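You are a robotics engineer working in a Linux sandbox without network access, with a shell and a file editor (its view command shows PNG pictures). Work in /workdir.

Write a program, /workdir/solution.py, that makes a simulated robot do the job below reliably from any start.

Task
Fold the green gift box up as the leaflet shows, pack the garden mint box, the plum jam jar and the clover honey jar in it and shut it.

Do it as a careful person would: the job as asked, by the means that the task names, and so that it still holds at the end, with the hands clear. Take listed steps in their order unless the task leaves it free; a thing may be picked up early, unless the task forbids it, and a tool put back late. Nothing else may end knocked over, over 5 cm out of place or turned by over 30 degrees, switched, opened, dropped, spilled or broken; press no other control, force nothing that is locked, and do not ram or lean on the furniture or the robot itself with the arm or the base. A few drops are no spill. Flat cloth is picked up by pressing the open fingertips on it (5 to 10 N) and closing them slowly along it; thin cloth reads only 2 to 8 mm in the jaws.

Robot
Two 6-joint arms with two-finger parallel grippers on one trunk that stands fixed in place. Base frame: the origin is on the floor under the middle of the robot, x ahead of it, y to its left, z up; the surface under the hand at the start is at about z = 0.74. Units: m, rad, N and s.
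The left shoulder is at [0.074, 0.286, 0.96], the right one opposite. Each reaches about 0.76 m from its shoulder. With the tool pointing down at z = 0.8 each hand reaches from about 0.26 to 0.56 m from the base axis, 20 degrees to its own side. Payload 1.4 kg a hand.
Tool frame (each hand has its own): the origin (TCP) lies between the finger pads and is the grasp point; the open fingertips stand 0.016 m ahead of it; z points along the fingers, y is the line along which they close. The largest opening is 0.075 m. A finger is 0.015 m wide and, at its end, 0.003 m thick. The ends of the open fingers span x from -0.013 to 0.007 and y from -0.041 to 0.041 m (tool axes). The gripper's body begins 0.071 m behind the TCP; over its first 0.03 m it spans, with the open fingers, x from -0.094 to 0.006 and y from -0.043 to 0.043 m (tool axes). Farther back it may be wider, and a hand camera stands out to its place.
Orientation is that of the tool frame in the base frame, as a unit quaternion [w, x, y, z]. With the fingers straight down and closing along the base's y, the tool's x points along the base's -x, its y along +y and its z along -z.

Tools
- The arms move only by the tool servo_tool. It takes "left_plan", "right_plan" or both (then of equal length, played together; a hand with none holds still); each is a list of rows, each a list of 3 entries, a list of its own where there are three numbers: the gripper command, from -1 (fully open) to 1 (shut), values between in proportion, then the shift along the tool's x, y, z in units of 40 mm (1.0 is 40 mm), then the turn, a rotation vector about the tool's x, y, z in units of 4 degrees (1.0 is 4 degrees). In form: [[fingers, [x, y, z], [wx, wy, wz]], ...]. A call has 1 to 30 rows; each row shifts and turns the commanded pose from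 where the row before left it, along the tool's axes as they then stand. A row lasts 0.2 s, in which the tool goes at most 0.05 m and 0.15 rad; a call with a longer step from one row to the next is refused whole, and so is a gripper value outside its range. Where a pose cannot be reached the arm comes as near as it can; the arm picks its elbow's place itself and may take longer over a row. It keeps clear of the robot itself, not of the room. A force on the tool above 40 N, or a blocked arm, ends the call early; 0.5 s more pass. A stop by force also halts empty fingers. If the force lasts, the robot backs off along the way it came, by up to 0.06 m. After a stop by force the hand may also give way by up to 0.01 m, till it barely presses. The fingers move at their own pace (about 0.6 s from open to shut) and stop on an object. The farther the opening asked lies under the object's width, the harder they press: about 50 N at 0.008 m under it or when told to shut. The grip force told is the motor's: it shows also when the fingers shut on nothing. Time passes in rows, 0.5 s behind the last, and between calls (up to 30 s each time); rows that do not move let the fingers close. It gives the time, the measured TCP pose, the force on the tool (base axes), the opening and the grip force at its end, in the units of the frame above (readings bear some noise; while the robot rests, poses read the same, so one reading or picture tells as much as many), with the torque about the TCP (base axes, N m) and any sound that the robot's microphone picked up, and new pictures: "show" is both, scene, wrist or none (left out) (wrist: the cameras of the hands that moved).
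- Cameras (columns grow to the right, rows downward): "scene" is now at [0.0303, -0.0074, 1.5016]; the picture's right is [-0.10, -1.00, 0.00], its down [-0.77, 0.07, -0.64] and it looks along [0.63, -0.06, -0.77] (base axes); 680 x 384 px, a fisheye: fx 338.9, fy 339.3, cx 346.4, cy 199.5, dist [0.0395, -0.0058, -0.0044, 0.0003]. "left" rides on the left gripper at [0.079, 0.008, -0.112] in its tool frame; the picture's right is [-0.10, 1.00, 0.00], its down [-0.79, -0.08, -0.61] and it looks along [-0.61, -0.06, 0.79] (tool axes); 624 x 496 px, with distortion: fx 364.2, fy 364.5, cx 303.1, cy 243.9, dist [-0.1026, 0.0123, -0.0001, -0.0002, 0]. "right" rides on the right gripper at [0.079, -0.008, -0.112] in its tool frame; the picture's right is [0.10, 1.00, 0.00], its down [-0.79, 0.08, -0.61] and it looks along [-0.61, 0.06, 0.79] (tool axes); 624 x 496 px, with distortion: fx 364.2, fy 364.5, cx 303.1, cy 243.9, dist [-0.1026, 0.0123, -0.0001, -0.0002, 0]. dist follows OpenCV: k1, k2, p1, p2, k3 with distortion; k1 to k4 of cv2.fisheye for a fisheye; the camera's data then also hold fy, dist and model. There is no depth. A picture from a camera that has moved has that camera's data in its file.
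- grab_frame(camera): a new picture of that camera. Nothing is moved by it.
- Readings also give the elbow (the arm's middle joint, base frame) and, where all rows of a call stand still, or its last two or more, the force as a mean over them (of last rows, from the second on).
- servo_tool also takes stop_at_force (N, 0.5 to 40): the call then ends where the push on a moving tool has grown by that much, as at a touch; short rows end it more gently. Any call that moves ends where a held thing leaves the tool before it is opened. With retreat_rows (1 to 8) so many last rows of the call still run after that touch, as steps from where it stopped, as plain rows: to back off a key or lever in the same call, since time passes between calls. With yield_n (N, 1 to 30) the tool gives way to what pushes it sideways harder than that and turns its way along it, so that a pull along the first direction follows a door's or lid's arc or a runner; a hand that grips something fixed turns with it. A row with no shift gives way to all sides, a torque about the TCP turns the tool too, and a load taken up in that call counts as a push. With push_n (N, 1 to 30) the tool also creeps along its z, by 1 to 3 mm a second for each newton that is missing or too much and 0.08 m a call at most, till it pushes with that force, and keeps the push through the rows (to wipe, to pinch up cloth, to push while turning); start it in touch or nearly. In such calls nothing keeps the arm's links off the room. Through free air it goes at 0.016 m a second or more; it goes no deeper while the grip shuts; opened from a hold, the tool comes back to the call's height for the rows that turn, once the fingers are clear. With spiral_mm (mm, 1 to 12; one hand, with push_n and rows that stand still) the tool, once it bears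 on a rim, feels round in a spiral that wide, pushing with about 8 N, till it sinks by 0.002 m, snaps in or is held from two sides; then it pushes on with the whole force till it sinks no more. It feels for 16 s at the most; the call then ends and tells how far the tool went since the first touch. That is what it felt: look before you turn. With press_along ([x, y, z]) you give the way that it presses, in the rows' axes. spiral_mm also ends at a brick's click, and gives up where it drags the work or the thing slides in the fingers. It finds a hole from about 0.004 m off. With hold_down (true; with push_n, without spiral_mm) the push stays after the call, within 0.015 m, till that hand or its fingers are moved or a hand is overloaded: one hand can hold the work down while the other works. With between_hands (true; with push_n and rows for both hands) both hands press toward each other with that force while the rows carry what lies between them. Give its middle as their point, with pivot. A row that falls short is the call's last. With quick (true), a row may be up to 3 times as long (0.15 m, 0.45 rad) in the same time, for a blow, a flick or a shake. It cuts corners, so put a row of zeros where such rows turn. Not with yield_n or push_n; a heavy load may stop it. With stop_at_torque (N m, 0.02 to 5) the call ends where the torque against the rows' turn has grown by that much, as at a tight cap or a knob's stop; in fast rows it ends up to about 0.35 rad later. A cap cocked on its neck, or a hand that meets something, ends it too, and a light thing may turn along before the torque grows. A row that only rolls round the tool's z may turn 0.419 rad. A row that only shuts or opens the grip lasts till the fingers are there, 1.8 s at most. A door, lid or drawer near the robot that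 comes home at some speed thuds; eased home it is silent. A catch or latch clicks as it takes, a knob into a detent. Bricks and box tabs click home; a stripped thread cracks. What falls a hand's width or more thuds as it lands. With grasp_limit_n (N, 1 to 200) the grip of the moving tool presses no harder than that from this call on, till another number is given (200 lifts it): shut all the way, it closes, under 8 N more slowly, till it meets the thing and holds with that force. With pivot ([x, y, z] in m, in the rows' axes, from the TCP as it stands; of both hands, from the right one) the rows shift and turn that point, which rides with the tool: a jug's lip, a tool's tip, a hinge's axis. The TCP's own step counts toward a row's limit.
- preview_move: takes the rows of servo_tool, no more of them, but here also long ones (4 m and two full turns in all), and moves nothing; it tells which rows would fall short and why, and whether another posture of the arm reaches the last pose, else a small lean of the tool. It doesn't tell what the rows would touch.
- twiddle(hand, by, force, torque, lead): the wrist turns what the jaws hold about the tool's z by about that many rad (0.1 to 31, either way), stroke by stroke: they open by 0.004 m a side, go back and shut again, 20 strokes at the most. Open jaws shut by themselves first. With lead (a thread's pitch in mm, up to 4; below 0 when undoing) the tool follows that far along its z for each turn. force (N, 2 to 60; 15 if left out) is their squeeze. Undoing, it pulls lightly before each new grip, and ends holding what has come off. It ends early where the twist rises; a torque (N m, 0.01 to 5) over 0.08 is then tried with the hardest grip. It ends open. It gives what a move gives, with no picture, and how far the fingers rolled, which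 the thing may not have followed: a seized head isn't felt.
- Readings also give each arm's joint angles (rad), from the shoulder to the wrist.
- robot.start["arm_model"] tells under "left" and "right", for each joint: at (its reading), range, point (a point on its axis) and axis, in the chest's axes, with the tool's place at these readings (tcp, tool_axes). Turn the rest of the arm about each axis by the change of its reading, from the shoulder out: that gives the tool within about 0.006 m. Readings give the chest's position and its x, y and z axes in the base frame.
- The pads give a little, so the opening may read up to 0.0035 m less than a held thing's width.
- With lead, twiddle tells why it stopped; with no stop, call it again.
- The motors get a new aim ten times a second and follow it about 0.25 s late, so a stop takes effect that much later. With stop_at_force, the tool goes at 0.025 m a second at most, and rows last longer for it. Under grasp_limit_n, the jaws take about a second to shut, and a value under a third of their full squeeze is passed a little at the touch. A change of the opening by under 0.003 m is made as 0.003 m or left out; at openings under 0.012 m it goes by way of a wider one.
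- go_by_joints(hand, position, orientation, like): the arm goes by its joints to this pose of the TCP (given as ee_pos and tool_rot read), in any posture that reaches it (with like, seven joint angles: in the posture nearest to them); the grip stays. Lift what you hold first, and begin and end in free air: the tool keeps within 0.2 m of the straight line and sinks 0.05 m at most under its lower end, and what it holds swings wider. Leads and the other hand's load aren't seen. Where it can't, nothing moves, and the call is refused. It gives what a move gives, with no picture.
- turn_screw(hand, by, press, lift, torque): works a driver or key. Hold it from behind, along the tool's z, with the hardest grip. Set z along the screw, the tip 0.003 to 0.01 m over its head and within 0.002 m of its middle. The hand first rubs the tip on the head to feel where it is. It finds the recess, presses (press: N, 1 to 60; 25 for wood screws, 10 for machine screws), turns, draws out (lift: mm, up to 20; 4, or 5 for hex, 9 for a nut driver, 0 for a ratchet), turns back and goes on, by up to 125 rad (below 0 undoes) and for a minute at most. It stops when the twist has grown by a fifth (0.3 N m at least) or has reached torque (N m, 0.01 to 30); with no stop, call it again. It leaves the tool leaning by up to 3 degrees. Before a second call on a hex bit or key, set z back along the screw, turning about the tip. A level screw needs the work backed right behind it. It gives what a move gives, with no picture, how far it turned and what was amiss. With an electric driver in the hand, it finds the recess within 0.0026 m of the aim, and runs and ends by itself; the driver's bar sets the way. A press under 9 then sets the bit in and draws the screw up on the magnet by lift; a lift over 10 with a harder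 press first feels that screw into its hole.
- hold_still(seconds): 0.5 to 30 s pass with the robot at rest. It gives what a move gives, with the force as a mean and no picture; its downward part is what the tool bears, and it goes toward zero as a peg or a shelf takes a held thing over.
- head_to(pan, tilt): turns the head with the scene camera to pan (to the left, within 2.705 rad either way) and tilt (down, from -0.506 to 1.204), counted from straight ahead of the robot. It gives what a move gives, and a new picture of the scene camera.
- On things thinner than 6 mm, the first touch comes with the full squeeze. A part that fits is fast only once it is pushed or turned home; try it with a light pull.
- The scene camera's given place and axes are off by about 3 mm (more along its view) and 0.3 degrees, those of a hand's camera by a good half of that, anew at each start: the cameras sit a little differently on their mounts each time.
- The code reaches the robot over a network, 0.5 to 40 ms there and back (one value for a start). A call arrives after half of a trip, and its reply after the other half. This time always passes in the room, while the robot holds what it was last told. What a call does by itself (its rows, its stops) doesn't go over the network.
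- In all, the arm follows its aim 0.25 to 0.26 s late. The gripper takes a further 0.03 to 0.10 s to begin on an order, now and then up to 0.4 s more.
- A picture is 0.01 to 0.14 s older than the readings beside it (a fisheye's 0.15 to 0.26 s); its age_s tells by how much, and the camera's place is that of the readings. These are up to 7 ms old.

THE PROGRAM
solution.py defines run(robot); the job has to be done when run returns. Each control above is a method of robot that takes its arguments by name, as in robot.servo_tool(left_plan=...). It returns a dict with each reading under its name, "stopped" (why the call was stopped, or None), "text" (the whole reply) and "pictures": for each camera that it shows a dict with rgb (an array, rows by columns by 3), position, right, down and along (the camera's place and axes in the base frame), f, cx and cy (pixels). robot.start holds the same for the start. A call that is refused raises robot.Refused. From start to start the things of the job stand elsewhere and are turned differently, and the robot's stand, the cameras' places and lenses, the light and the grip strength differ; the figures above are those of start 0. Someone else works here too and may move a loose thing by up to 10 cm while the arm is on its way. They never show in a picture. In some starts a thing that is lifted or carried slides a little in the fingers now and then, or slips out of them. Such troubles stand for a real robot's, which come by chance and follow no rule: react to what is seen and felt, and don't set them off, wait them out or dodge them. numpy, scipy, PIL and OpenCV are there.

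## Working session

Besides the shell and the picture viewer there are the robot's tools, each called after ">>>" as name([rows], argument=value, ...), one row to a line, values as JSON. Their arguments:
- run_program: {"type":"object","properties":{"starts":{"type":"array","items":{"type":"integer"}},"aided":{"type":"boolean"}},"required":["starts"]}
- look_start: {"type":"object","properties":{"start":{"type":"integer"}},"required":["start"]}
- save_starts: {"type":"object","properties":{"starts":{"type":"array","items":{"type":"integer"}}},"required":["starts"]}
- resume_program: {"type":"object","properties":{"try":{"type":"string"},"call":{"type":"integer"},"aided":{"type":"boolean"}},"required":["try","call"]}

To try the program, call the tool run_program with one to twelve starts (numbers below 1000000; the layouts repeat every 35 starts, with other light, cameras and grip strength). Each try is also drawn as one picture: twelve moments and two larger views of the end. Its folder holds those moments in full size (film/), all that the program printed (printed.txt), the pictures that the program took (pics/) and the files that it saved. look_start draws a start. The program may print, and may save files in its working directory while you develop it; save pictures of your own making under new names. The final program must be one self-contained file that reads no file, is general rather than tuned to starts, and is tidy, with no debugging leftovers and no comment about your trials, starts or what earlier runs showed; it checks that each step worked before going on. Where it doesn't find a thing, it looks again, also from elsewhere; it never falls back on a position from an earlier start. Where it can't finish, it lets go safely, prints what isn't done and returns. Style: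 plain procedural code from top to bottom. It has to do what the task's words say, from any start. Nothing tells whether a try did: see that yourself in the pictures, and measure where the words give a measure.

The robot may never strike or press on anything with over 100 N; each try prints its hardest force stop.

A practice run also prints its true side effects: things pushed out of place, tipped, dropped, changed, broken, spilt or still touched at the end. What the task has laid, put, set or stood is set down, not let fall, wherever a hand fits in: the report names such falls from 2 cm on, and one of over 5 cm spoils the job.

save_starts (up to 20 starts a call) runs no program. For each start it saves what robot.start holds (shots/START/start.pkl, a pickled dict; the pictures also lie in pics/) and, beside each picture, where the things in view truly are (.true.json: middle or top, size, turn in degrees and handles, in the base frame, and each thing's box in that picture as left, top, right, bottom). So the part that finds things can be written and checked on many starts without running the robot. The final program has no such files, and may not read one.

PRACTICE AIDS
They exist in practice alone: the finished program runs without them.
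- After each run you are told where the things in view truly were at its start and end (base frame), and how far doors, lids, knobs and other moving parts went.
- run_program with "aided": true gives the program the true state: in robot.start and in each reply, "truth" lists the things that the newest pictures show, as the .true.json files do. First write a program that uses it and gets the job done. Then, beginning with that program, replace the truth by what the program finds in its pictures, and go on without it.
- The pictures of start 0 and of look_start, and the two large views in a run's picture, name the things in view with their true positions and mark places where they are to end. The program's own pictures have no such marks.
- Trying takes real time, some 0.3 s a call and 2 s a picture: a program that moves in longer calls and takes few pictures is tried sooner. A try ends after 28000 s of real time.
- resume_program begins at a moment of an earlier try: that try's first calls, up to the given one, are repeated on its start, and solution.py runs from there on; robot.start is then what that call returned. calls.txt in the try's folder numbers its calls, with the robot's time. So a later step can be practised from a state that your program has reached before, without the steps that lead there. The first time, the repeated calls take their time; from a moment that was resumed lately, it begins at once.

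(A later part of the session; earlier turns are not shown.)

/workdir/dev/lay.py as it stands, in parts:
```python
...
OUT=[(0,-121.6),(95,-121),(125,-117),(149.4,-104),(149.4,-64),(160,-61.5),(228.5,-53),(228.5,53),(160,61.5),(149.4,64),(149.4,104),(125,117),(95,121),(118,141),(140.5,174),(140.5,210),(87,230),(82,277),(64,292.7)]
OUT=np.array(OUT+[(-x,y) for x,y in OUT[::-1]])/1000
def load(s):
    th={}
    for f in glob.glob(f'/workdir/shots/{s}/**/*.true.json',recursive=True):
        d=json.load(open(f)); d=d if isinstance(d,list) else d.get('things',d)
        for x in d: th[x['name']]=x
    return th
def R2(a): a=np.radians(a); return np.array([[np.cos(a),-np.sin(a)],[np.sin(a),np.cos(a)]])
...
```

```bash
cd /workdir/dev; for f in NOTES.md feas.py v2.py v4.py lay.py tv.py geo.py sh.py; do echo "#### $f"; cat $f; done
```

```text
#### NOTES.md
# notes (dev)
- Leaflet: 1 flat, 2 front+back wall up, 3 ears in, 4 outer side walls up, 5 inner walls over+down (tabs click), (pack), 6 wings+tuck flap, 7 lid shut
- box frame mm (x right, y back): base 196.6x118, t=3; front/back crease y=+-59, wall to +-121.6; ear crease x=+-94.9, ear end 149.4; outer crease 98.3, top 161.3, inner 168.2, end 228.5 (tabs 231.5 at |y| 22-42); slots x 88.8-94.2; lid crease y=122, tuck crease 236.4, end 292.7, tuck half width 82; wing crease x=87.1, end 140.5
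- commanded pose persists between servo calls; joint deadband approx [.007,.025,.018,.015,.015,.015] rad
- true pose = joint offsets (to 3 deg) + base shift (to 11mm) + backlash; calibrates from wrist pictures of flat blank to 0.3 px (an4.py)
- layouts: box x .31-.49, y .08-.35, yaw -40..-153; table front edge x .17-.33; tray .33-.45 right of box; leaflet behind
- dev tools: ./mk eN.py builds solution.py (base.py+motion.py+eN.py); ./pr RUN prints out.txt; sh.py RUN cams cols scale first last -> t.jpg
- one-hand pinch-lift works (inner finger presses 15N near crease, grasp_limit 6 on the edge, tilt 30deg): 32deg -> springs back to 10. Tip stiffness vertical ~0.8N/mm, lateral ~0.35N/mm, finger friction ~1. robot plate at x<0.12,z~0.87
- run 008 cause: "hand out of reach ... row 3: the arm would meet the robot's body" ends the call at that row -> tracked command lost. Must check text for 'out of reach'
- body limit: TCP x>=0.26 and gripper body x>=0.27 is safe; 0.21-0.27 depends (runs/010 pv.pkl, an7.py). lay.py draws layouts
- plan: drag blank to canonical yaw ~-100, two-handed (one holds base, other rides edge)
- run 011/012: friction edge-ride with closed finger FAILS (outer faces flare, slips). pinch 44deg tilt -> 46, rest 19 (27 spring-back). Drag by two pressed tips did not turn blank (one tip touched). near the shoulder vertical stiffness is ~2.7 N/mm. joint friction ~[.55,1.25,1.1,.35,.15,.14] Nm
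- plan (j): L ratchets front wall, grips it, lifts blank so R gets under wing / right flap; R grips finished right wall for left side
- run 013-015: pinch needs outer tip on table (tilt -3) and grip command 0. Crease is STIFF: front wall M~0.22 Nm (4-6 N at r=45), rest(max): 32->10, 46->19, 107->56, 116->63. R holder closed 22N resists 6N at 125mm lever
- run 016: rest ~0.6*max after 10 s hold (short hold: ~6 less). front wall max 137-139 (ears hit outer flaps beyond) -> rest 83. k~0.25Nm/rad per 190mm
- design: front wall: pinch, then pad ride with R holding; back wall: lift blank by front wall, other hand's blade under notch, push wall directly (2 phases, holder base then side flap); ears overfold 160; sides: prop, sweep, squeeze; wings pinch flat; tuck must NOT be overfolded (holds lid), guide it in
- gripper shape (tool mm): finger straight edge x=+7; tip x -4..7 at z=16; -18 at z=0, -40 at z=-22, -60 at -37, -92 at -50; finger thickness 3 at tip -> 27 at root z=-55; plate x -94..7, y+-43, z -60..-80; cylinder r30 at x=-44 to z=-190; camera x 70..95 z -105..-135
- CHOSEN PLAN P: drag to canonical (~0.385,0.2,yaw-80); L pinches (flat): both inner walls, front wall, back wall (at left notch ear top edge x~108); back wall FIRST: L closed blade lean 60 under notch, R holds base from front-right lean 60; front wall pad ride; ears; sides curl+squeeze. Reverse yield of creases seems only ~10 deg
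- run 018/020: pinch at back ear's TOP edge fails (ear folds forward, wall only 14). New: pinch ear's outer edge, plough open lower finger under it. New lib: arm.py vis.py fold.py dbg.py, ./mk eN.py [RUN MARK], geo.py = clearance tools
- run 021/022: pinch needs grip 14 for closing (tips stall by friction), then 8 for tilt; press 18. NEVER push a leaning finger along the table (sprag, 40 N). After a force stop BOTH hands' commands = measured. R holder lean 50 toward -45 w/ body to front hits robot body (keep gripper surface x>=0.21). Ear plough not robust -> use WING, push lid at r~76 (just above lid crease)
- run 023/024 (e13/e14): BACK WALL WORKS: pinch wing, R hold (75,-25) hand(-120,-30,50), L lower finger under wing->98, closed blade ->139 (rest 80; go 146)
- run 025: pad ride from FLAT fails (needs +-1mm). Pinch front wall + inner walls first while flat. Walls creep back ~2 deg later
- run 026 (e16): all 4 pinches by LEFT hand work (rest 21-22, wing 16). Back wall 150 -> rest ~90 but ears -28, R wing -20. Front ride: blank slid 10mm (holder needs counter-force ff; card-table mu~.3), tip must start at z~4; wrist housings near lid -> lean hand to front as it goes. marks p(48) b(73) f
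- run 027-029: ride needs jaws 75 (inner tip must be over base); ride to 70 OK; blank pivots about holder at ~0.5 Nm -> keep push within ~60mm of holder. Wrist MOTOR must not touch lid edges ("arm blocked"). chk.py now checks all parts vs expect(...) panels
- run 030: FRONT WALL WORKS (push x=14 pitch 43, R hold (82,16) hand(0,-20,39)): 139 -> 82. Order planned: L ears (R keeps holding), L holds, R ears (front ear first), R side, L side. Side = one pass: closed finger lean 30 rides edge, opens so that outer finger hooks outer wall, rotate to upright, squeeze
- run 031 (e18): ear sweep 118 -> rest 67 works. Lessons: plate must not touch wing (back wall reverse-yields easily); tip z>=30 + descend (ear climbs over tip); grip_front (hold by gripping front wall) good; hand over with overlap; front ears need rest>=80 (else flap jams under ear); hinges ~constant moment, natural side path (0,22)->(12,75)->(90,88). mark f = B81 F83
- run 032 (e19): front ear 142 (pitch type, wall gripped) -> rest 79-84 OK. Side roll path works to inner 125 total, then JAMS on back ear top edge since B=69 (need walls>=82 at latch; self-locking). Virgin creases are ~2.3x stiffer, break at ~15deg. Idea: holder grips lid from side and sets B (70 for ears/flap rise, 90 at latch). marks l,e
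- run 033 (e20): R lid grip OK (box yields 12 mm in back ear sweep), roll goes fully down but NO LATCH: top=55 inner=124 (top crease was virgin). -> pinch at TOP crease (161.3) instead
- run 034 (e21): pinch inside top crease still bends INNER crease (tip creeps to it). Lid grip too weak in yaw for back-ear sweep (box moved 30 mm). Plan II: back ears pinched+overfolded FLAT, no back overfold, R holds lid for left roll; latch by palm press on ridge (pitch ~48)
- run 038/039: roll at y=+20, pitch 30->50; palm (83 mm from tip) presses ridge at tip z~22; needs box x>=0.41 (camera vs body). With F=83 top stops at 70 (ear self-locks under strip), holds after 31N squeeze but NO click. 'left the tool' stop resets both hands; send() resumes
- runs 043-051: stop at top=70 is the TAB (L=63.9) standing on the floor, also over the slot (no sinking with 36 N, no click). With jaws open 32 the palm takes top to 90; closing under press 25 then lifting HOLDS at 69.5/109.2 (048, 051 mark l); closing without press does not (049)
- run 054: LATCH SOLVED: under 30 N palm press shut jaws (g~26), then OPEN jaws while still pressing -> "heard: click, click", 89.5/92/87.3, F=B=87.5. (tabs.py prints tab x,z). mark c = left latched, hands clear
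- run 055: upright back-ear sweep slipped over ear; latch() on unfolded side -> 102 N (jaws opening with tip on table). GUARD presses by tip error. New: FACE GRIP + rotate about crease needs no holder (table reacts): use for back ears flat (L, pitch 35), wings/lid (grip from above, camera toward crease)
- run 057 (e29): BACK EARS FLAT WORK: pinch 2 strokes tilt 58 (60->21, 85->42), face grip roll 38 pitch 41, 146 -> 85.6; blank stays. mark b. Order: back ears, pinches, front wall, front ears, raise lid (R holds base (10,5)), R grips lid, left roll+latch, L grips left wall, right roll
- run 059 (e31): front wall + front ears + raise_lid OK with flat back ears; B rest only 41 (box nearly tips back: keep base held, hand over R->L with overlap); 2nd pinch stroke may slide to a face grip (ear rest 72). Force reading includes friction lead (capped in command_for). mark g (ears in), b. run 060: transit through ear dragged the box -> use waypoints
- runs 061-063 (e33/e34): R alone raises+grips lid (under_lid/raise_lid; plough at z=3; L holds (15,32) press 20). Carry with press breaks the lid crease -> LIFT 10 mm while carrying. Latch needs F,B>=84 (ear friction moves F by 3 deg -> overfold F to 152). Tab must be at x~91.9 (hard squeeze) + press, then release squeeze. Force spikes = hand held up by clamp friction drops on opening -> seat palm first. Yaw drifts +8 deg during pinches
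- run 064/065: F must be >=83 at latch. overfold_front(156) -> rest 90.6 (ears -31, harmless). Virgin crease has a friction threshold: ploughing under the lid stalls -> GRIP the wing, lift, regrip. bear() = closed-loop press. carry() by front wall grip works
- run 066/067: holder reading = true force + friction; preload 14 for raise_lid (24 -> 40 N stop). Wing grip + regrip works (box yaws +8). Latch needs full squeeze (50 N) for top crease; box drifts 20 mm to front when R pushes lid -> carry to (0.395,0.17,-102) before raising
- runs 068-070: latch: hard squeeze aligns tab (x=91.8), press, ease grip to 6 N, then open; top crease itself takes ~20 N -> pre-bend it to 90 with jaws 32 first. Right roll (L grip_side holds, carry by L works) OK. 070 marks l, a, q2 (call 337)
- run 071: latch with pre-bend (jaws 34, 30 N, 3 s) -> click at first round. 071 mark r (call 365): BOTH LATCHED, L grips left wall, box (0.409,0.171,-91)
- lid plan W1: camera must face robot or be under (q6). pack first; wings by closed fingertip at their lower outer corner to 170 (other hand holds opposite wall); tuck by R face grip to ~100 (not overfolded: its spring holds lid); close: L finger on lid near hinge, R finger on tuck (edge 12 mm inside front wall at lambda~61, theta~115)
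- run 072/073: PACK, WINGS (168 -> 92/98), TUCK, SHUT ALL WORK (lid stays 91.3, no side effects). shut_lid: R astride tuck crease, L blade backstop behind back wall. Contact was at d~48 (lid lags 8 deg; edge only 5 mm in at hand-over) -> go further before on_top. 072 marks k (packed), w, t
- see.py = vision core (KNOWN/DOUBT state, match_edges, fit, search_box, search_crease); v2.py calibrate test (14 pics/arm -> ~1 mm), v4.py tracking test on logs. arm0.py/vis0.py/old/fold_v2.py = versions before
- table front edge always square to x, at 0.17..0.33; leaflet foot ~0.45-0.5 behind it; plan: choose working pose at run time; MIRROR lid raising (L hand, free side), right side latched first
#### feas.py
from geo import *
import geo,sys
G=vars(geo); KEYS=[]
def rec(h,k):
    p,R,w,F=k; KEYS.append((h,local(p),box_frame()[1].T@R,w)); S[h]['aim']=k
G.update(move=lambda h,keys,*a,**k:[rec(h,x) for x in keys],travel=rec,move_both=lambda l,r,*a,**k:([rec('left',x) for x in l],[rec('right',x) for x in r]),
  settle=lambda *a,**k:0,where=lambda *a,**k:0,truth=lambda *a,**k:{},wait=lambda *a:0,bear=lambda *a:20,mark=lambda n:0,tip=lambda h:S[h]['aim'][:2])
S['last']='click'
for h in SIDE: S[h].update(width=58,aim=pose((0,0,200),hand(0)))
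PTS=np.array([(95,18,-150),(95,-18,-150),(95,0,-116),(70,0,-116),(-94,43,-76),(-94,-43,-76),(7,60,-76),(7,-60,-76),(-14,0,-200),(-74,0,-200),(-44,30,-200),(-44,-30,-200)])/1000
def keys(f):
    KEYS.clear(); cal5(); f(); return list(KEYS)
def worst(K):
    m=9;b=9
    for h,p,R,w in K:
        if p[2]>75 and not HIGH: continue
        pw,Rw,_,_=pose(p,R); m=min(m,ik(h,pw-Rw@TIP,Rw)[1]); W=pw+PTS@Rw.T
        b=min(b,(W[:,0]+np.clip(abs(W[:,1])-.25,0,.1)*.6).min()-0.2,pw[0]-0.25)
    return m,b
def table(name,f,xs=(.33,.36,.39,.42,.45,.48),ys=(.14,.18,.22,.26,.30),yaws=(-120,-105,-90,-75,-60),high=False):
    global HIGH; HIGH=high; K=keys(f); K=K[::max(1,len(K)//25)]
    print(name)
    for y in ys:
        s=''
        for yaw in yaws:
            for x in xs:
                cal5(x,y,yaw); m,b=worst(K); s+='.' if m<0 else 'b' if b<0 else '%d'%min(9,m*20+.99)
            s+=' '
        print('  %.2f'%y,s)
def side_by(names):
    import io,contextlib
    cols=[]
    for n,f,*a in names:
        b=io.StringIO()
        with contextlib.redirect_stdout(b): table(n,f,high=bool(a))
        cols.append([l.ljust(43) for l in b.getvalue().split('\n')[:-1]])
    for i in range(0,len(cols),3):
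        for r in zip(*cols[i:i+3]): print(''.join(r))
if __name__=='__main__':
  print('blocks: yaw -120..-60; chars: x .33...48')
  side_by([('R inner',lambda:pinch('left',(168.2,0),0,60.3,hand(-90,-90,6),55,5)),('front',lambda:pinch('left',(-35,-59),-90,62.6,hand(180),48,5)),('L inner',lambda:pinch('left',(-168.2,0),180,60.3,hand(-90),55,5)),
   ('L wing',lambda:pinch('left',(-87.1,190),180,53.4,hand(-90,-90,22),50,5)),('R back ear',lambda:(pinch('left',(94.9,86),0,54.5,hand(-90,-90,10),58,5),flip_ear(1,148))),('L back ear',lambda:(pinch('left',(-94.9,86),180,54.5,hand(-90,-90,10),58,5),flip_ear(-1,148))),
   ('R hold',lambda:hold('right',(82,16),hand(0,-20,39),28)),('overfold',lambda:(S['right'].update(aim=pose((0,0,200),hand(0))),overfold_front(156))),('R ear',lambda:(grip_front('left',88),fold_ear('right',-1,142))),('L ear',lambda:(grip_front('right',88),fold_ear('left',-1,142))),
   ('R hold2',lambda:hold('right',(-15,32),hand(0,-30,30),14)),('L lid',lambda:(raise_lid('left'),rec('left',on_lid('left',94,78,0))),1),('R roll',lambda:(roll_side('right',False),latch('right')),1),('L roll',lambda:(grip_side('right'),roll_side('left',False),latch('left')),1)])
#### v2.py
from v1 import *
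import v1,sys
from lg import load,rgb
D0=DOUBT.copy()
def draw(view,reach=3):
    im=view['rgb'][:,:,::-1].copy(); turns,shifts=panels_in_room(); C,A,_=camera_pose(view)
    W=np.einsum('nij,nj->ni',turns[EDGE_PANEL],EDGE_POINT/1000)+shifts[EDGE_PANEL]
    k=2; im=cv2.resize(im,None,fx=k,fy=k,interpolation=cv2.INTER_CUBIC)
    for u in project(view,(W-C)@A): cv2.circle(im,(int(u[0]*k+1),int(u[1]*k+1)),1,(255,0,0),-1)
    P,_,g,o,_=match_edges(view,reach,turns,shifts,EDGE_PANEL>=0)
    if len(P):
      for u,e in zip(project(view,(P+g*(o/(g*g).sum(1))[:,None]-C)@A),o): cv2.circle(im,(int(u[0]*k+1),int(u[1]*k+1)),2,(0,255,255) if abs(e)<1.2 else (0,0,255),-1)
    return im
def show_cal():
    print('box',KNOWN[:2],np.degrees(KNOWN[2]).round(2),'scene',(KNOWN[SLOT['scene']][:3]*1000).round(1),np.degrees(KNOWN[SLOT['scene']][3:]).round(2))
    for h in SIDE:
        e=KNOWN[SLOT[h]]; print(h[0],'cam',(e[:3]*1000).round(1),np.degrees(e[3:6]).round(2),'mount',(e[6:9]*1000).round(1),np.degrees(e[9:12]).round(2),'off/sag/play',*np.degrees(e[12:]).reshape(3,6).round(2))
def calibrate(scene,views,verbose=True):
    KNOWN[:]=0; DOUBT[:]=D0; KNOWN[:3]=0.42,0.22,-np.pi/2
    t=time.time(); sc=search_box(scene,0.18,0.018,170,10); search_box(scene,0.015,0.005,9,3); t1=time.time()
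    prior=KNOWN.copy()
    DOUBT[:],n=fit(scene,(8,4,3,2),prior,(.0005,.001)); N=[n]
    for v in views:
        P,n=fit([v],(45,30,20,12,8,5,3,2) if DOUBT[SLOT[v['camera']],SLOT[v['camera']]].trace()>0.002 else (12,8,5,3,2),KNOWN.copy(),(.0005,.002)); N.append(n); DOUBT[:]=P
    t2=time.time(); DOUBT[:]=D0
    for v in views: v['slip'][:]=0
    DOUBT[:],n=fit(scene+views,(4,3,2,2),prior,(.0005,.002))
    if verbose: print('search',round(sc,2),N,n,'time',round(t1-t,1),round(t2-t1,1),round(time.time()-t2,1))
def get(run):
    log=load(run); st=dict(log[0][3]); st['pictures']={c:rgb(p) for c,p in st['pictures'].items()}; begin(R0(st))
    V=[as_view(c,rgb(p)) for n,name,kw,r in log[1:] for c,p in r['pictures'].items()]
    return log,V
if __name__=='__main__':
  for run in ('005_start5','005_start4'):
    log,V=get(run); print([t for t in log[0][3]['truth'] if t['name']=='green gift box'][0])
    scene=[v for v in V if v['camera']=='scene'][:1]; W=[v for v in V if v['camera']!='scene']
    calibrate(scene,W); show_cal()
    print('slip',np.std([v['slip'] for v in W],0)*[1000,1000,1000,57,57,57])
  cv2.imwrite('t.jpg',np.hstack([draw(W[3]),draw(W[40])])[::1,::1][:,:]); cv2.imwrite('t.jpg',cv2.resize(cv2.imread('t.jpg'),None,fx=.7,fy=.7,interpolation=cv2.INTER_AREA))
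#### v4.py
from v2 import *
TN={'front wall':'front','back wall':'back','lid':'lid','tuck flap':'tuck'}
for s in SIDE: TN.update({s+' front ear':s+' front ear',s+' back ear':s+' back ear',s+' outer wall':s+' outer',s+' wall top':s+' top',s+' inner wall':s+' inner',s+' lid wing':s+' wing'})
AB={n:''.join(w[0] for w in n.split()) if ' ' in n else n[0].upper() for n in NAMES}
def frames_of(runs):
    ang={}; box=None; out=[]
    for run in runs:
        for n,name,kw,r in load(run):
            if name=='grab_frame':
                for t in r.get('truth',[]):
                    k=t['name'].replace('green gift box','').strip()
                    if k in TN: ang[TN[k]]=t['now']
                    if k=='': box=(*t['centre'][:2],np.radians(t['yaw']))
                if out and out[-1][0]==(run,n-1): out[-1]=((run,n),box,dict(ang),dict(out[-1][3],**r['pictures']))
                elif box: out.append(((run,n),box,dict(ang),dict(r['pictures'])))
    return out
def track(views,loose):
    DOUBT[:BOX]=0; DOUBT[:,:BOX]=0
    DOUBT[:BOX,:BOX]=np.diag(np.r_[.01,.01,.1,np.radians([loose.get(n,1.5) for n in NAMES[1:]])]**2)
    prior=KNOWN.copy()
    search_box(views,0.02,0.005,9,3)
    P,n=fit(views,(6,4,3),prior,(.001,.003),BOX)
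    for k in loose: search_crease(views,k,np.degrees(prior[2+NAMES.index(k)])-30,np.degrees(prior[2+NAMES.index(k)])+30)
    return fit(views,(4,3,2,2),prior,(.001,.003),BOX)
if __name__=='__main__':
    log,V=get('005_start5'); calibrate([v for v in V if v['camera']=='scene'][:1],[v for v in V if v['camera']!='scene'],False)
    g=KNOWN[:3]-[0.359,0.138,np.radians(-82)]; print(g)
    rng=np.random.default_rng(0); last={}; ims=[]
    for key,box,ang,pics in frames_of(sys.argv[1].split(',')):
        views=[as_view(c,rgb(p)) for c,p in pics.items()]
        loose={k:15 for k in ang if abs(ang[k]-last.get(k,0))>4 and 'top' not in k}; last=ang
        KNOWN[:3]=box+g*[1,1,0]+rng.normal(0,1,3)*[.006,.006,.05]; KNOWN[3:BOX]=np.radians([ang.get(n,0)+rng.normal()*(10 if n in loose else 1) for n in NAMES[1:]])
        P,n=track(views,loose); sd=np.sqrt(np.diag(P)); e=KNOWN[:3]-box-g*[1,1,0]
        print(key[1],'+'.join(c[0] for c in pics),n,'%.1f %.1f %.1f'%(e[0]*1e3,e[1]*1e3,np.degrees(e[2])),'(%.1f)'%(max(sd[:2])*1e3),' '.join('%s %.0f:%+.0f~%.0f'%(AB[k],ang[k],angle(k)-ang[k],np.degrees(sd[2+NAMES.index(k)])) for k in list(loose)[:7]))
        if str(key[1]) in sys.argv[2:]: ims.append(draw(views[0])[150:700,300:1000])
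    if ims: cv2.imwrite('t.jpg',np.hstack(ims))
#### lay.py
import json,glob,numpy as np,cv2
OUT=[(0,-121.6),(95,-121),(125,-117),(149.4,-104),(149.4,-64),(160,-61.5),(228.5,-53),(228.5,53),(160,61.5),(149.4,64),(149.4,104),(125,117),(95,121),(118,141),(140.5,174),(140.5,210),(87,230),(82,277),(64,292.7)]
OUT=np.array(OUT+[(-x,y) for x,y in OUT[::-1]])/1000
def load(s):
    th={}
    for f in glob.glob(f'/workdir/shots/{s}/**/*.true.json',recursive=True):
        d=json.load(open(f)); d=d if isinstance(d,list) else d.get('things',d)
        for x in d: th[x['name']]=x
    return th
def R2(a): a=np.radians(a); return np.array([[np.cos(a),-np.sin(a)],[np.sin(a),np.cos(a)]])
if __name__=='__main__':
    ims=[]
    for s in range(35):
        th=load(s); im=np.full((200,270,3),255,np.uint8)
        P=lambda p:np.round(np.c_[150-np.atleast_2d(p)[:,1]*210,200-np.atleast_2d(p)[:,0]*210]).astype(np.int32)
        b=th.get('green gift box')
        if s==0: print(th.keys()); print({k:v for k,v in th.items() if 'tray' in k or 'leaf' in k or k=='green gift box'})
        if b: cv2.fillPoly(im,[P(OUT@R2(b['yaw']).T+b['centre'][:2])],(120,200,120)); cv2.polylines(im,[P(np.array([[-.098,-.059],[.098,-.059],[.098,.059],[-.098,.059]])@R2(b['yaw']).T+b['centre'][:2])],1,(0,90,0))
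        for k,v in th.items():
            if 'tray' in k or 'leaf' in k:
                c=v.get('centre') or v.get('top'); z=np.array(v['size'][:2])/2
                cv2.polylines(im,[P((np.array([[-1,-1],[1,-1],[1,1],[-1,1]])*z)@R2(v['yaw']).T+c[:2])],1,(0,0,200))
        for y in(.3,-.3): cv2.circle(im,tuple(int(v) for v in P([.06,y])[0]),5,(0,0,0),-1)
        cv2.circle(im,tuple(int(v) for v in P([.06,-.3])[0]),int(.6*210),(200,200,200))
        cv2.putText(im,str(s),(4,16),0,0.55,(0,0,0),1); cv2.rectangle(im,(0,0),(269,199),(150,150,150)); ims.append(im)
    cv2.imwrite('t.png',np.vstack([np.hstack(ims[i:i+7]) for i in range(0,35,7)]))
#### tv.py
import pickle,cv2,numpy as np
from cam import *
from lay import load,OUT,R2
ims=[]
for s in range(35):
    d=pickle.load(open(f'/workdir/shots/{s}/start.pkl','rb'))
    k=0.0046
    im=topview(d['pictures']['scene'],x0=0.1,x1=0.95,y0=-0.55,y1=0.7,res=k)[:,:,::-1].copy()
    P=lambda p:np.round(np.c_[(0.7-np.atleast_2d(p)[:,1])/k,(0.95-np.atleast_2d(p)[:,0])/k]).astype(np.int32)
    cv2.polylines(im,[P(OUT@R2(-95).T+[0.375,0.19])],1,(255,0,255))
    b=load(s)['green gift box']; cv2.polylines(im,[P(OUT@R2(b['yaw']).T+b['centre'][:2])],1,(0,255,0))
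    cv2.putText(im,str(s),(4,18),0,0.6,(0,255,255),2); ims.append(im)
cv2.imwrite('t.jpg',np.vstack([np.hstack(ims[i:i+7]) for i in range(0,35,7)]),[1,92])
#### geo.py
# offline clearance checks and drawings
import numpy as np, cv2
from scipy.spatial import cKDTree
exec(''.join(open('/workdir/dev/'+f).read() for f in ('arm.py','vis.py','see.py','fold.py','dbg.py')))
def boxpts(x0,x1,y0,y1,z0,z1,s=8):
    g=np.stack(np.meshgrid(*[np.linspace(a,b,int(abs(b-a)/s)+2) for a,b in((x0,x1),(y0,y1),(z0,z1))]),-1).reshape(-1,3); return g
import functools
def gripper(w): return gripper_(int(round(max(w,0)/4)*4))
@functools.cache
def gripper_(w):
    P={}
    for k,s in(('f+',1),('f-',-1)):
        L=[]
        for z in np.r_[np.arange(16,-20,-2.),np.arange(-20,-61,-4)]:
            xl=np.interp(-z,[-16,0,22,37,50],[-4,-18,-40,-60,-92]); th=3+(16-z)*.34
            for x in np.linspace(xl,7,int((7-xl)/3)+2):
                t=th*np.interp(x,[xl,max(xl+.1,-10)],[0.4,1]) if xl<-12 else th
                L+=[(x,s*(w/2+u),z) for u in(0,t/2,t)]
        P[k]=np.array(L)
    P['plate']=np.vstack([boxpts(-94,7,-43,43,-80,-60),boxpts(-80,0,-w/2-27,w/2+27,-68,-58,12)])
    a=np.linspace(0,6.28,20); P['wrist']=np.array([(-44+30*np.cos(t),30*np.sin(t),z) for t in a for z in np.arange(-80,-200,-10)])
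    P['cam']=np.vstack([boxpts(70,95,-18,18,-135,-100),np.linspace((0,0,-160),(80,0,-125),12)])
    for k in P: P[k]=P[k]-[0,0,16]
    return P
def place(p,R,w,h=None):
    G={k:v@R.T+np.array(p,float) for k,v in gripper(w).items()}
    if h:
        pw,Rw,_,_=pose(p,R); q,m=reading_for(h,pw-Rw@TIP,Rw); J,A,_=frames(h,q); J=local(J)
        L=[]
        A=A@box_frame()[1]
        for a,b,r in((J[3],J[4],33),(J[2],J[3],33),(J[4]-A[4]*35,J[4]-A[4]*100,33)):
            d=(b-a)/np.linalg.norm(b-a); u=np.cross(d,[.3,.5,.8]);u/=np.linalg.norm(u); v=np.cross(d,u)
            L+=[a+(b-a)*t+r*(np.cos(f)*u+np.sin(f)*v) for t in np.linspace(0,1,14) for f in np.linspace(0,6,10)]
        G['arm']=np.array(L[:280]); G['motor']=np.array(L[280:])
    return G
def margin(h,p,R):
    pw,Rw,_,_=pose(p,R); q,m=reading_for(h,pw-Rw@TIP,Rw); return round(float(m),2),q.round(2)
def panel_dist(P,angles):
    out={}
    for n,(R,t) in folded(angles).items():
        Q=(P-t)@R; poly=np.array(PANELS[n][3],float); a=poly;b=np.roll(poly,-1,0); d=b-a
        s=np.clip(((Q[:,None,:2]-a)*d).sum(2)/(d*d).sum(1),0,1); e=np.linalg.norm(Q[:,None,:2]-a-s[...,None]*d,axis=2).min(1)
        cr=d[:,0]*(Q[:,None,1]-a[:,1])-d[:,1]*(Q[:,None,0]-a[:,0]); ins=(cr>=0).all(1)|(cr<=0).all(1)
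        out[n]=np.hypot(np.where(ins,0,e),np.maximum(np.abs(Q[:,2]-1.5)-1.5,0)).min()
    return out
def clear(G,angles,other=None,lim=12):
    s=[]
    for k,P in G.items():
        if P[:,2].min()<lim and k[0]!='f': s.append('%s/table %.0f'%(k,P[:,2].min()))
        s+=['%s/%s %.0f'%(k,n,d) for n,d in panel_dist(P,angles).items() if d<lim]
        if other:
            for k2,P2 in other.items():
                d=cKDTree(P).query(P2)[0].min()
                if d<30: s.append('%s~%s %.0f'%(k,k2,d))
    return ', '.join(s)
def draw(scenes,views=((-90,0),(180,0),(-90,90)),k=0.9,c=(0,30,70),size=(370,300)):
    rows=[]
    for angles,Gs in scenes:
        ims=[]
        for az,el in views:
            f=vec(cos(az)*cos(el),sin(az)*cos(el),sin(el)); r=vec(-sin(az),cos(az),0); u=np.cross(f,r)
            im=np.full((size[1],size[0],3),255,np.uint8); pr=lambda P:np.int32(np.c_[(P-c)@r*k+size[0]/2,size[1]/2-(P-c)@u*k])
            for G,col in zip(Gs,((200,80,0),(0,0,220))):
                for n,P in G.items():
                    if n not in('cam','arm'): cv2.polylines(im,[cv2.convexHull(pr(P))],1,col)
                    else:
                        for x,y in pr(P): cv2.circle(im,(int(x),int(y)),0,col)
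            for n,(R,t) in folded(angles).items():
                cv2.polylines(im,[pr(np.c_[np.array(PANELS[n][3],float),np.full(len(PANELS[n][3]),1.5)]@R.T+t)],1,(0,130,0),1,cv2.LINE_AA)
            ims.append(im)
        rows.append(np.hstack(ims))
    cv2.imwrite('/workdir/dev/t.png',np.vstack(rows))
S.update(left={},right={}); cal5()
#### sh.py
import sys,glob,cv2,numpy as np,os,re
# usage: sh.py run cam cols scale [first last]
run=sorted(glob.glob('/workdir/runs/'+sys.argv[1]+'*'))[-1]
cams=sys.argv[2].split(','); n=int(sys.argv[3]); k=float(sys.argv[4])
fs=sorted([f for f in glob.glob(run+'/pics/*.png') if any(f.endswith(c+'.png') for c in cams)],key=lambda f:int(os.path.basename(f).split('_')[0]))
num=lambda f:int(os.path.basename(f).split('_')[0])
if len(sys.argv)>5:
    if ',' in sys.argv[5]: fs=[f for f in fs if str(num(f)) in sys.argv[5].split(',')]
    else: fs=[f for f in fs if int(sys.argv[5])<=num(f)<=int(sys.argv[6])]
ims=[]
for f in fs:
    im=cv2.imread(f)
    if 'scene' in f:
        x,y,w=[int(v) for v in os.environ.get('CROP','160,90,370').split(',')]
        im=cv2.resize(im[y:y+int(w*496/624),x:x+w],(624,496),interpolation=cv2.INTER_CUBIC)
    else: im=im[::-1,::-1]
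    im=cv2.resize((255*(im/255.)**0.75).astype(np.uint8),None,fx=k,fy=k,interpolation=cv2.INTER_AREA if k<1 else cv2.INTER_CUBIC)
    cv2.putText(im,os.path.basename(f)[:-4],(4,16),0,0.55,(0,255,255),1); ims.append(im)
while len(ims)%n: ims.append(ims[0]*0)
cv2.imwrite('/workdir/dev/t.jpg',np.vstack([np.hstack(ims[i:i+n]) for i in range(0,len(ims),n)]))
```

```bash
cd /workdir/dev; python3 tv.py; cat cam.py lg.py v1.py; W=200 ./pr 072 | head -90
```

```text
import numpy as np, cv2
def project(c, P):
    P=np.asarray(P,float)
    Rm=np.array([c['right'],c['down'],c['along']],float)
    q=(P-np.asarray(c['position']))@Rm.T
    d=np.asarray(c['dist'])
    if c['model']=='fisheye':
        r=np.hypot(q[...,0],q[...,1])+1e-12
        t=np.arctan2(r,q[...,2]); t2=t*t
        s=t*(1+t2*(d[0]+t2*(d[1]+t2*(d[2]+t2*d[3]))))/r
        x,y=q[...,0]*s,q[...,1]*s
    else:
        z=np.maximum(q[...,2],1e-3)
        a,b=q[...,0]/z,q[...,1]/z
        r2=a*a+b*b
        k=1+r2*(d[0]+r2*(d[1]+r2*d[4]))
        x=a*k+2*d[2]*a*b+d[3]*(r2+2*a*a); y=b*k+d[2]*(r2+2*b*b)+2*d[3]*a*b
    return np.stack([c['f']*x+c['cx'],c['fy']*y+c['cy']],-1)
def topview(c,z=0.74,x0=0.0,x1=1.1,y0=-0.7,y1=0.9,res=0.002):
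    xs=np.arange(x1,x0,-res); ys=np.arange(y1,y0,-res)
    X,Y=np.meshgrid(xs,ys,indexing='ij')
    uv=project(c,np.stack([X,Y,X*0+z],-1)).astype(np.float32)
    return cv2.remap(c['rgb'],uv[...,0],uv[...,1],cv2.INTER_LINEAR)
import pickle,glob,cv2,numpy as np
def load(run):
    return pickle.load(open(sorted(glob.glob('/workdir/runs/'+run+'*'))[-1]+'/log.pkl','rb'))
def rgb(p):
    p=dict(p); p['rgb']=cv2.imdecode(p['rgb'],1)[:,:,::-1].copy()
    for k in('position','right','down','along','dist'): p[k]=np.array(p[k],float)
    return p
import pickle,time
exec(''.join(open('/workdir/dev/'+f).read() for f in ('arm.py','vis.py','see.py')))
np.set_printoptions(suppress=True,linewidth=200,precision=4)
class R0:
    def __init__(s,st): s.start=st
if __name__=='__main__':
  for h in SIDE:
    E=[];D=[]
    for s in range(35):
        d=pickle.load(open(f'/workdir/shots/{s}/start.pkl','rb')); begin(R0(d)); E.append(np.r_[S[h]['eye'][0]*1000,np.degrees(to_vector(S[h]['eye'][1]))]); D.append((fk(h,S[h]['q'])[0]-d[h+'_ee_pos'])*1000)
        if s<3: print(d['pictures'][h]['f'],d['pictures'][h]['dist'])
    print(np.mean(E,0),np.std(E,0),np.mean(D,0),np.std(D,0))
== /workdir/runs/072_start5
 T #7 ([0.385, 0.169, 0.741], -80.0, 0) lfe=89.5 liw=98.4 low=89.6 lwt=80.9 rfe=89.5 riw=90.6 rlw=4.4 row=89.6 rwt=88.7
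at r [348.5 -83. 17.3] aim [349. -83. 17.] F [-1. 0. 1.] w 67.6 0.0
grip r [347.6 -82.6 17.3] aim [349. -83. 17.] F [0. 0. 1.] w 46.6 11.5
over r [38.4 7.8 106.9] aim [38. 7. 107.] F [3. -2. -1.] w 46.4 11.4
low r [39. 13. 25.9] aim [38. 13. 26.] F [-2. 2. -1.] w 46.4 11.5
set r [39.9 9.7 12.3] aim [38. 13. 14.] F [1. -1. 7.] w 46.2 9.4
at r [459. 50. 26.9] aim [459. 50. 27.] F [-0. -0. 1.] w 68.2 0.0
grip r [459.8 50.2 27.] aim [459. 50. 27.] F [0. -0. 1.] w 41.8 25.9
over r [-38.2 -15. 109.2] aim [-44. -14. 117.] F [-5. 4. -1.] w 41.8 25.9
low r [-46.8 -4.8 44.8] aim [-44. -8. 36.] F [1. -2. -2.] w 41.8 26.3
set r [-39.8 -12.9 25.3] aim [-44. -8. 24.] F [3. -4. 8.] w 41.8 26.2
at r [408.1 -13.3 28.8] aim [407. -13. 29.] F [-1. -1. 2.] w 67.8 0.2
grip r [406.4 -10.5 30.4] aim [407. -13. 29.] F [0. -2. 1.] w 41.6 26.6
over r [-18. 30.4 118.6] aim [-18. 31. 119.] F [-3. 3. -1.] w 41.6 26.1
low r [-18.2 37.7 38.7] aim [-18. 37. 38.] F [-4. 2. -1.] w 41.6 25.7
set r [-17.4 35. 27.3] aim [-18. 37. 26.] F [-0. -1. 8.] w 41.6 26.7
 T #59 ([0.387, 0.168, 0.741], -79.0, 0) lfe=89.5 lid=-1.5 liw=98.4 low=89.6 lwt=80.9 rfe=89.5 riw=90.6 rlw=4.4 row=89.6 rwt=88.7
garden mint box [40. -1. 16.] 17.0 0
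plum jam jar [-39. -25. 22.] 88.0 0
clover honey jar [-18. 18. 22.] 82.0 0
MARK k 60
side r [95.4 -7.6 32.7] aim [95. -6. 35.] F [-1. 2. 10.] w 9.0 28.4
 T #68 ([0.387, 0.168, 0.741], -79.0, 0) B=89.3 F=89.3 lid=-1.4 low=89.6 lwt=80.9 rfe=89.6 riw=91.9 rlw=4.4 row=90 rwt=88.6
 T #70 ([0.42, 0.175, 0.741], -88.0, 0) B=89.3 F=89.3 lfe=89.5 lid=-1.3 lwt=80.9 rfe=89.5 riw=92.1 rlw=4.4 row=89.7 rwt=88.3
 l [-47.7 45. 121.8] aim [-47. 46. 123.] F [-1. -2. -0.] w 0.0 42.3
 T #78 ([0.42, 0.175, 0.741], -88.0, 0) F=89.4 lid=-4.4 liw=98.4 llw=157.9 lwt=80.8 rbe=89.5 rfe=89.5 riw=92.1 rlw=3.8 row=89.7 rwt=88.3
 T #81 ([0.42, 0.175, 0.741], -88.0, 0) F=89.4 liw=98.4 llw=91.8 low=89.6 lwt=80.8 rbe=89.5 rfe=89.5 riw=92.1 rlw=3.8 row=89.7 rwt=88.3
side l [-95. -12.3 35.1] aim [-95. -11. 37.] F [1. 3. 6.] w 8.8 35.1
 T #90 ([0.42, 0.175, 0.742], -88.0, 0) F=89.3 lid=-1 liw=98.9 llw=91.8 low=89.9 lwt=81.4 rfe=89.5 riw=92.3 rlw=3.8 row=89.6 rwt=87
 r [48.3 48.1 127.] aim [47. 46. 123.] F [-3. 1. -1.] w 0.0 41.4
 T #97 ([0.419, 0.174, 0.741], -89.0, 0) B=89 F=89.4 lbe=89.5 lid=-4.6 liw=99 llw=91.7 low=89.7 lwt=81.4 rbe=89.5 rlw=166.5 rwt=87
 T #100 ([0.419, 0.174, 0.741], -89.0, 0) F=89.4 lbe=89.5 liw=99 llw=91.7 low=89.7 lwt=81.4 rbe=89.5 riw=92.3 rlw=97.8 row=89.6 rwt=87
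MARK w 102
tuck r [44. 58.7 204.7] aim [45. 60. 203.] F [-0. -0. -1.] w 2.2 33.6
 r [47.9 40.1 176.7] aim [45. 40. 180.] F [-1. -1. 7.] w 2.2 33.3
 T #111 ([0.419, 0.174, 0.742], -89.0, 1) B=89.2 llw=91.7 low=89.6 lwt=80 rbe=89.5 riw=92.3 rlw=97.8 row=89.6 rwt=87 tuck=89.1
 r [45.1 -31.7 162.4] aim [45. -31. 161.] F [-1. 1. 4.] w 2.2 33.3
 T #114 ([0.417, 0.174, 0.741], -88.0, 0) F=89.4 lid=31.8 llw=91.7 low=89.6 lwt=80 rbe=89.5 riw=92.4 rlw=97.7 row=89.6 rwt=87 tuck=48.3
 T #118 ([0.417, 0.174, 0.741], -89.0, 0) lbe=89.5 lid=13.4 liw=99.2 llw=91.7 low=89.6 lwt=80 riw=92.4 rlw=97.7 row=89.6 rwt=87 tuck=48.7
MARK t 118
 l [-39.2 53.2 112.3] aim [-40. 52. 112.] F [-2. 4. 1.] w 0.0 41.9
 r [9.1 8.3 196.6] aim [10. 8. 195.] F [-4. 3. 1.] w 0.0 38.3
 T #126 ([0.417, 0.175, 0.741], -89.0, 0) B=91.1 F=89.4 lbe=89.5 lid=14.2 liw=99.2 llw=91.7 low=89.6 lwt=80 rlw=97.7 rwt=87 tuck=48.7
 l [-40.2 36.5 106.2] aim [-40. 35. 106.] F [-1. 2. -0.] w 0.0 41.6
 r [7. -33.8 173.6] aim [10. -37. 164.] F [-1. 2. 2.] w 0.0 38.0
 T #128 ([0.412, 0.175, 0.741], -88.0, 0) B=91.2 F=89.4 lbe=89.5 lid=27.9 liw=99.2 llw=91.7 low=89.6 lwt=80 rlw=97.7 rwt=87 tuck=60.1
 l [-40.8 27.9 99.] aim [-40. 29. 101.] F [-0. 2. 0.] w 0.0 41.7
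 r [10.5 -48.7 137.] aim [10. -51. 134.] F [1. -1. 4.] w 0.0 38.3
 T #130 ([0.415, 0.176, 0.741], -88.0, 0) B=91.2 F=89.4 lbe=89.5 lid=45.9 liw=99.2 llw=91.7 low=89.6 lwt=80 riw=92.4 rlw=97.6 row=89.6 rwt=87 tuck=71.8
 l [-42.4 21.9 92.1] aim [-40. 25. 98.] F [-0. 4. -0.] w 0.0 41.6
 r [17.6 -48.5 107.1] aim [10. -50. 115.] F [-0. -2. 3.] w 0.0 38.6
 T #132 ([0.424, 0.176, 0.741], -83.0, 0) B=91.2 F=89.4 lbe=89.5 lid=61.4 liw=99.2 llw=91.7 low=89.6 lwt=80 riw=92.4 rlw=97.6 row=89.6 rwt=87 tuck=71.5
 l [-44.2 19.1 87.4] aim [-40. 23. 96.] F [-1. 4. 3.] w 0.0 41.4
 r [24.1 -36.2 98.6] aim [10. -45. 102.] F [1. -5. 1.] w 0.0 38.0
 T #134 ([0.436, 0.177, 0.741], -75.0, 0) B=91.2 lbe=89.5 lid=68.7 liw=99.2 llw=91.7 low=89.6 lwt=80 rbe=89.5 riw=92.4 rlw=97.6 row=89.6 rwt=87 tuck=63.1
 l [-45. 7.2 79.6] aim [-40. 20. 91.] F [-0. 2. 2.] w 0.0 41.4
 r [18.4 -19.1 103.8] aim [10. -46. 88.] F [0. -0. 1.] w 0.0 38.8
 T #136 ([0.428, 0.179, 0.741], -72.0, 0) B=91.2 lbe=89.5 lid=78.3 liw=99.2 llw=91.6 low=89.6 lwt=80 rbe=89.5 riw=92.4 rlw=97.6 row=89.6 rwt=87 tuck=48.7
 l [-44.5 6.6 74.] aim [-40. 16. 85.] F [-0. 2. 4.] w 0.0 41.5
 r [21.7 -23.6 86.7] aim [10. -52. 73.] F [-0. 0. 1.] w 0.0 38.5
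 T #138 ([0.428, 0.179, 0.741], -72.0, 0) B=91.2 lbe=89.5 lid=85.3 liw=99.2 llw=91.6 low=89.6 lwt=80 rbe=89.5 riw=92.4 rlw=97.6 row=89.6 rwt=87 tuck=48.6
 T #140 ([0.427, 0.178, 0.741], -72.0, 0) B=91.2 F=89.8 lbe=89.5 lid=86 liw=99.3 llw=91.6 low=89.6 lwt=80 riw=92.4 rlw=97.6 row=89.6 rwt=87 tuck=44.8
 l [-45.4 7.2 70.5] aim [-40. 12. 67.] F [-1. -1. 16.] w 0.0 41.3
 T #145 ([0.427, 0.178, 0.741], -72.0, 0) B=91.2 F=90.1 lbe=89.5 lid=86.8 liw=99.3 llw=91.6 low=89.6 lwt=80 riw=92.4 rlw=97.6 row=89.6 rwt=87 tuck=36.3
 T #148 ([0.427, 0.178, 0.741], -72.0, 0) B=91.2 F=90.6 lbe=89.5 lid=75.7 liw=99.3 llw=91.6 low=89.6 lwt=80 riw=92.4 rlw=97.6 row=89.6 rwt=87 tuck=43.8
 T #150 ([0.427, 0.178, 0.741], -72.0, 0) B=91.2 F=90.6 lbe=89.5 lid=75.3 liw=99.3 llw=91.6 low=89.6 lwt=80 riw=92.4 rlw=97.6 row=89.6 rwt=87 tuck=43.8
```

View /workdir/dev/t.jpg

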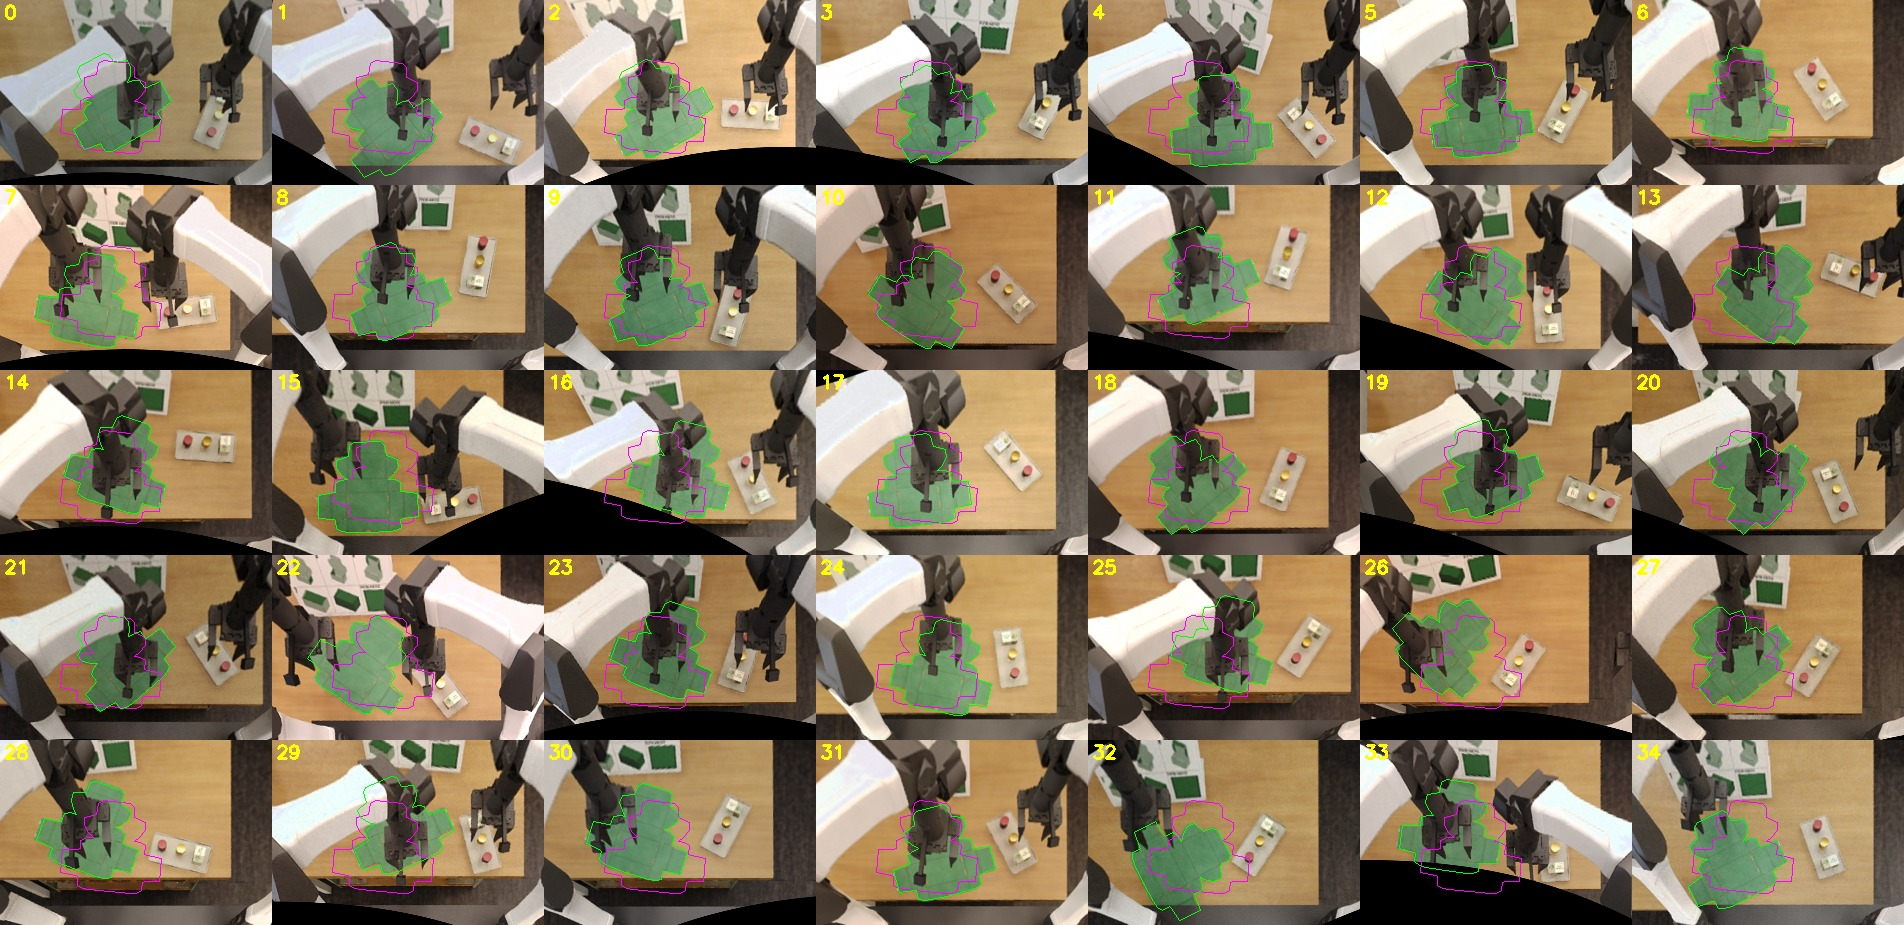

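View /workdir/start0/pics/000_scene.png

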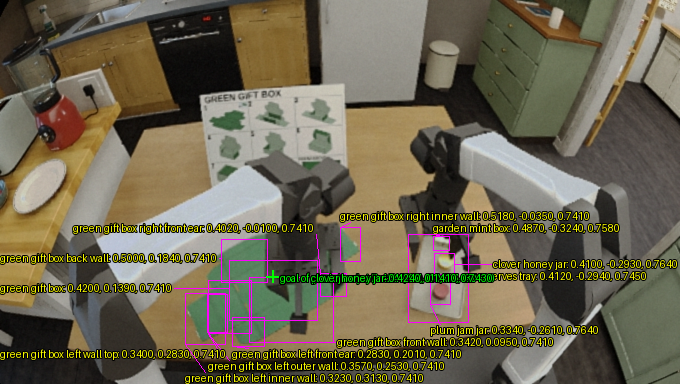

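```bash
cd /workdir/dev; cat > t1.py <<'E'
import pickle,cv2,numpy as np
from cam import *
from lay import load,OUT,R2
th=load(0); print(list(th)); print(th['preserves tray'] if 'preserves tray' in th else [v for k,v in th.items() if 'tray' in k])
ims=[]
for s in (0,4,5,6,7,15,22,26,30,32,33,34):
    d=pickle.load(open(f'/workdir/shots/{s}/start.pkl','rb'))
    im=d['pictures']['scene']['rgb'][:,:,::-1].copy(); cv2.putText(im,str(s),(4,18),0,0.6,(0,255,255),2); ims.append(im[:,60:620])
cv2.imwrite('t.jpg',np.vstack([np.hstack(ims[i:i+3]) for i in range(0,12,3)]),[1,90])
E
python3 t1.py
```

```text
['green gift box', 'garden mint box', 'green gift box inside', 'plum jam jar', 'clover honey jar', 'preserves tray', 'green gift box front wall', 'green gift box right front ear', 'green gift box left front ear', 'green gift box right outer wall', 'green gift box right inner wall', 'green gift box right wall top', 'green gift box left outer wall', 'green gift box left wall top', 'green gift box back wall', 'green gift box left inner wall']
{'name': 'preserves tray', 'centre': [0.412, -0.294, 0.745], 'size': [0.13, 0.27, 0.011], 'yaw': -112.0, 'tilt': 0, 'foot_top_z': [0.74, 0.751], 'box': [-38, 89, 104, 298]}
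```

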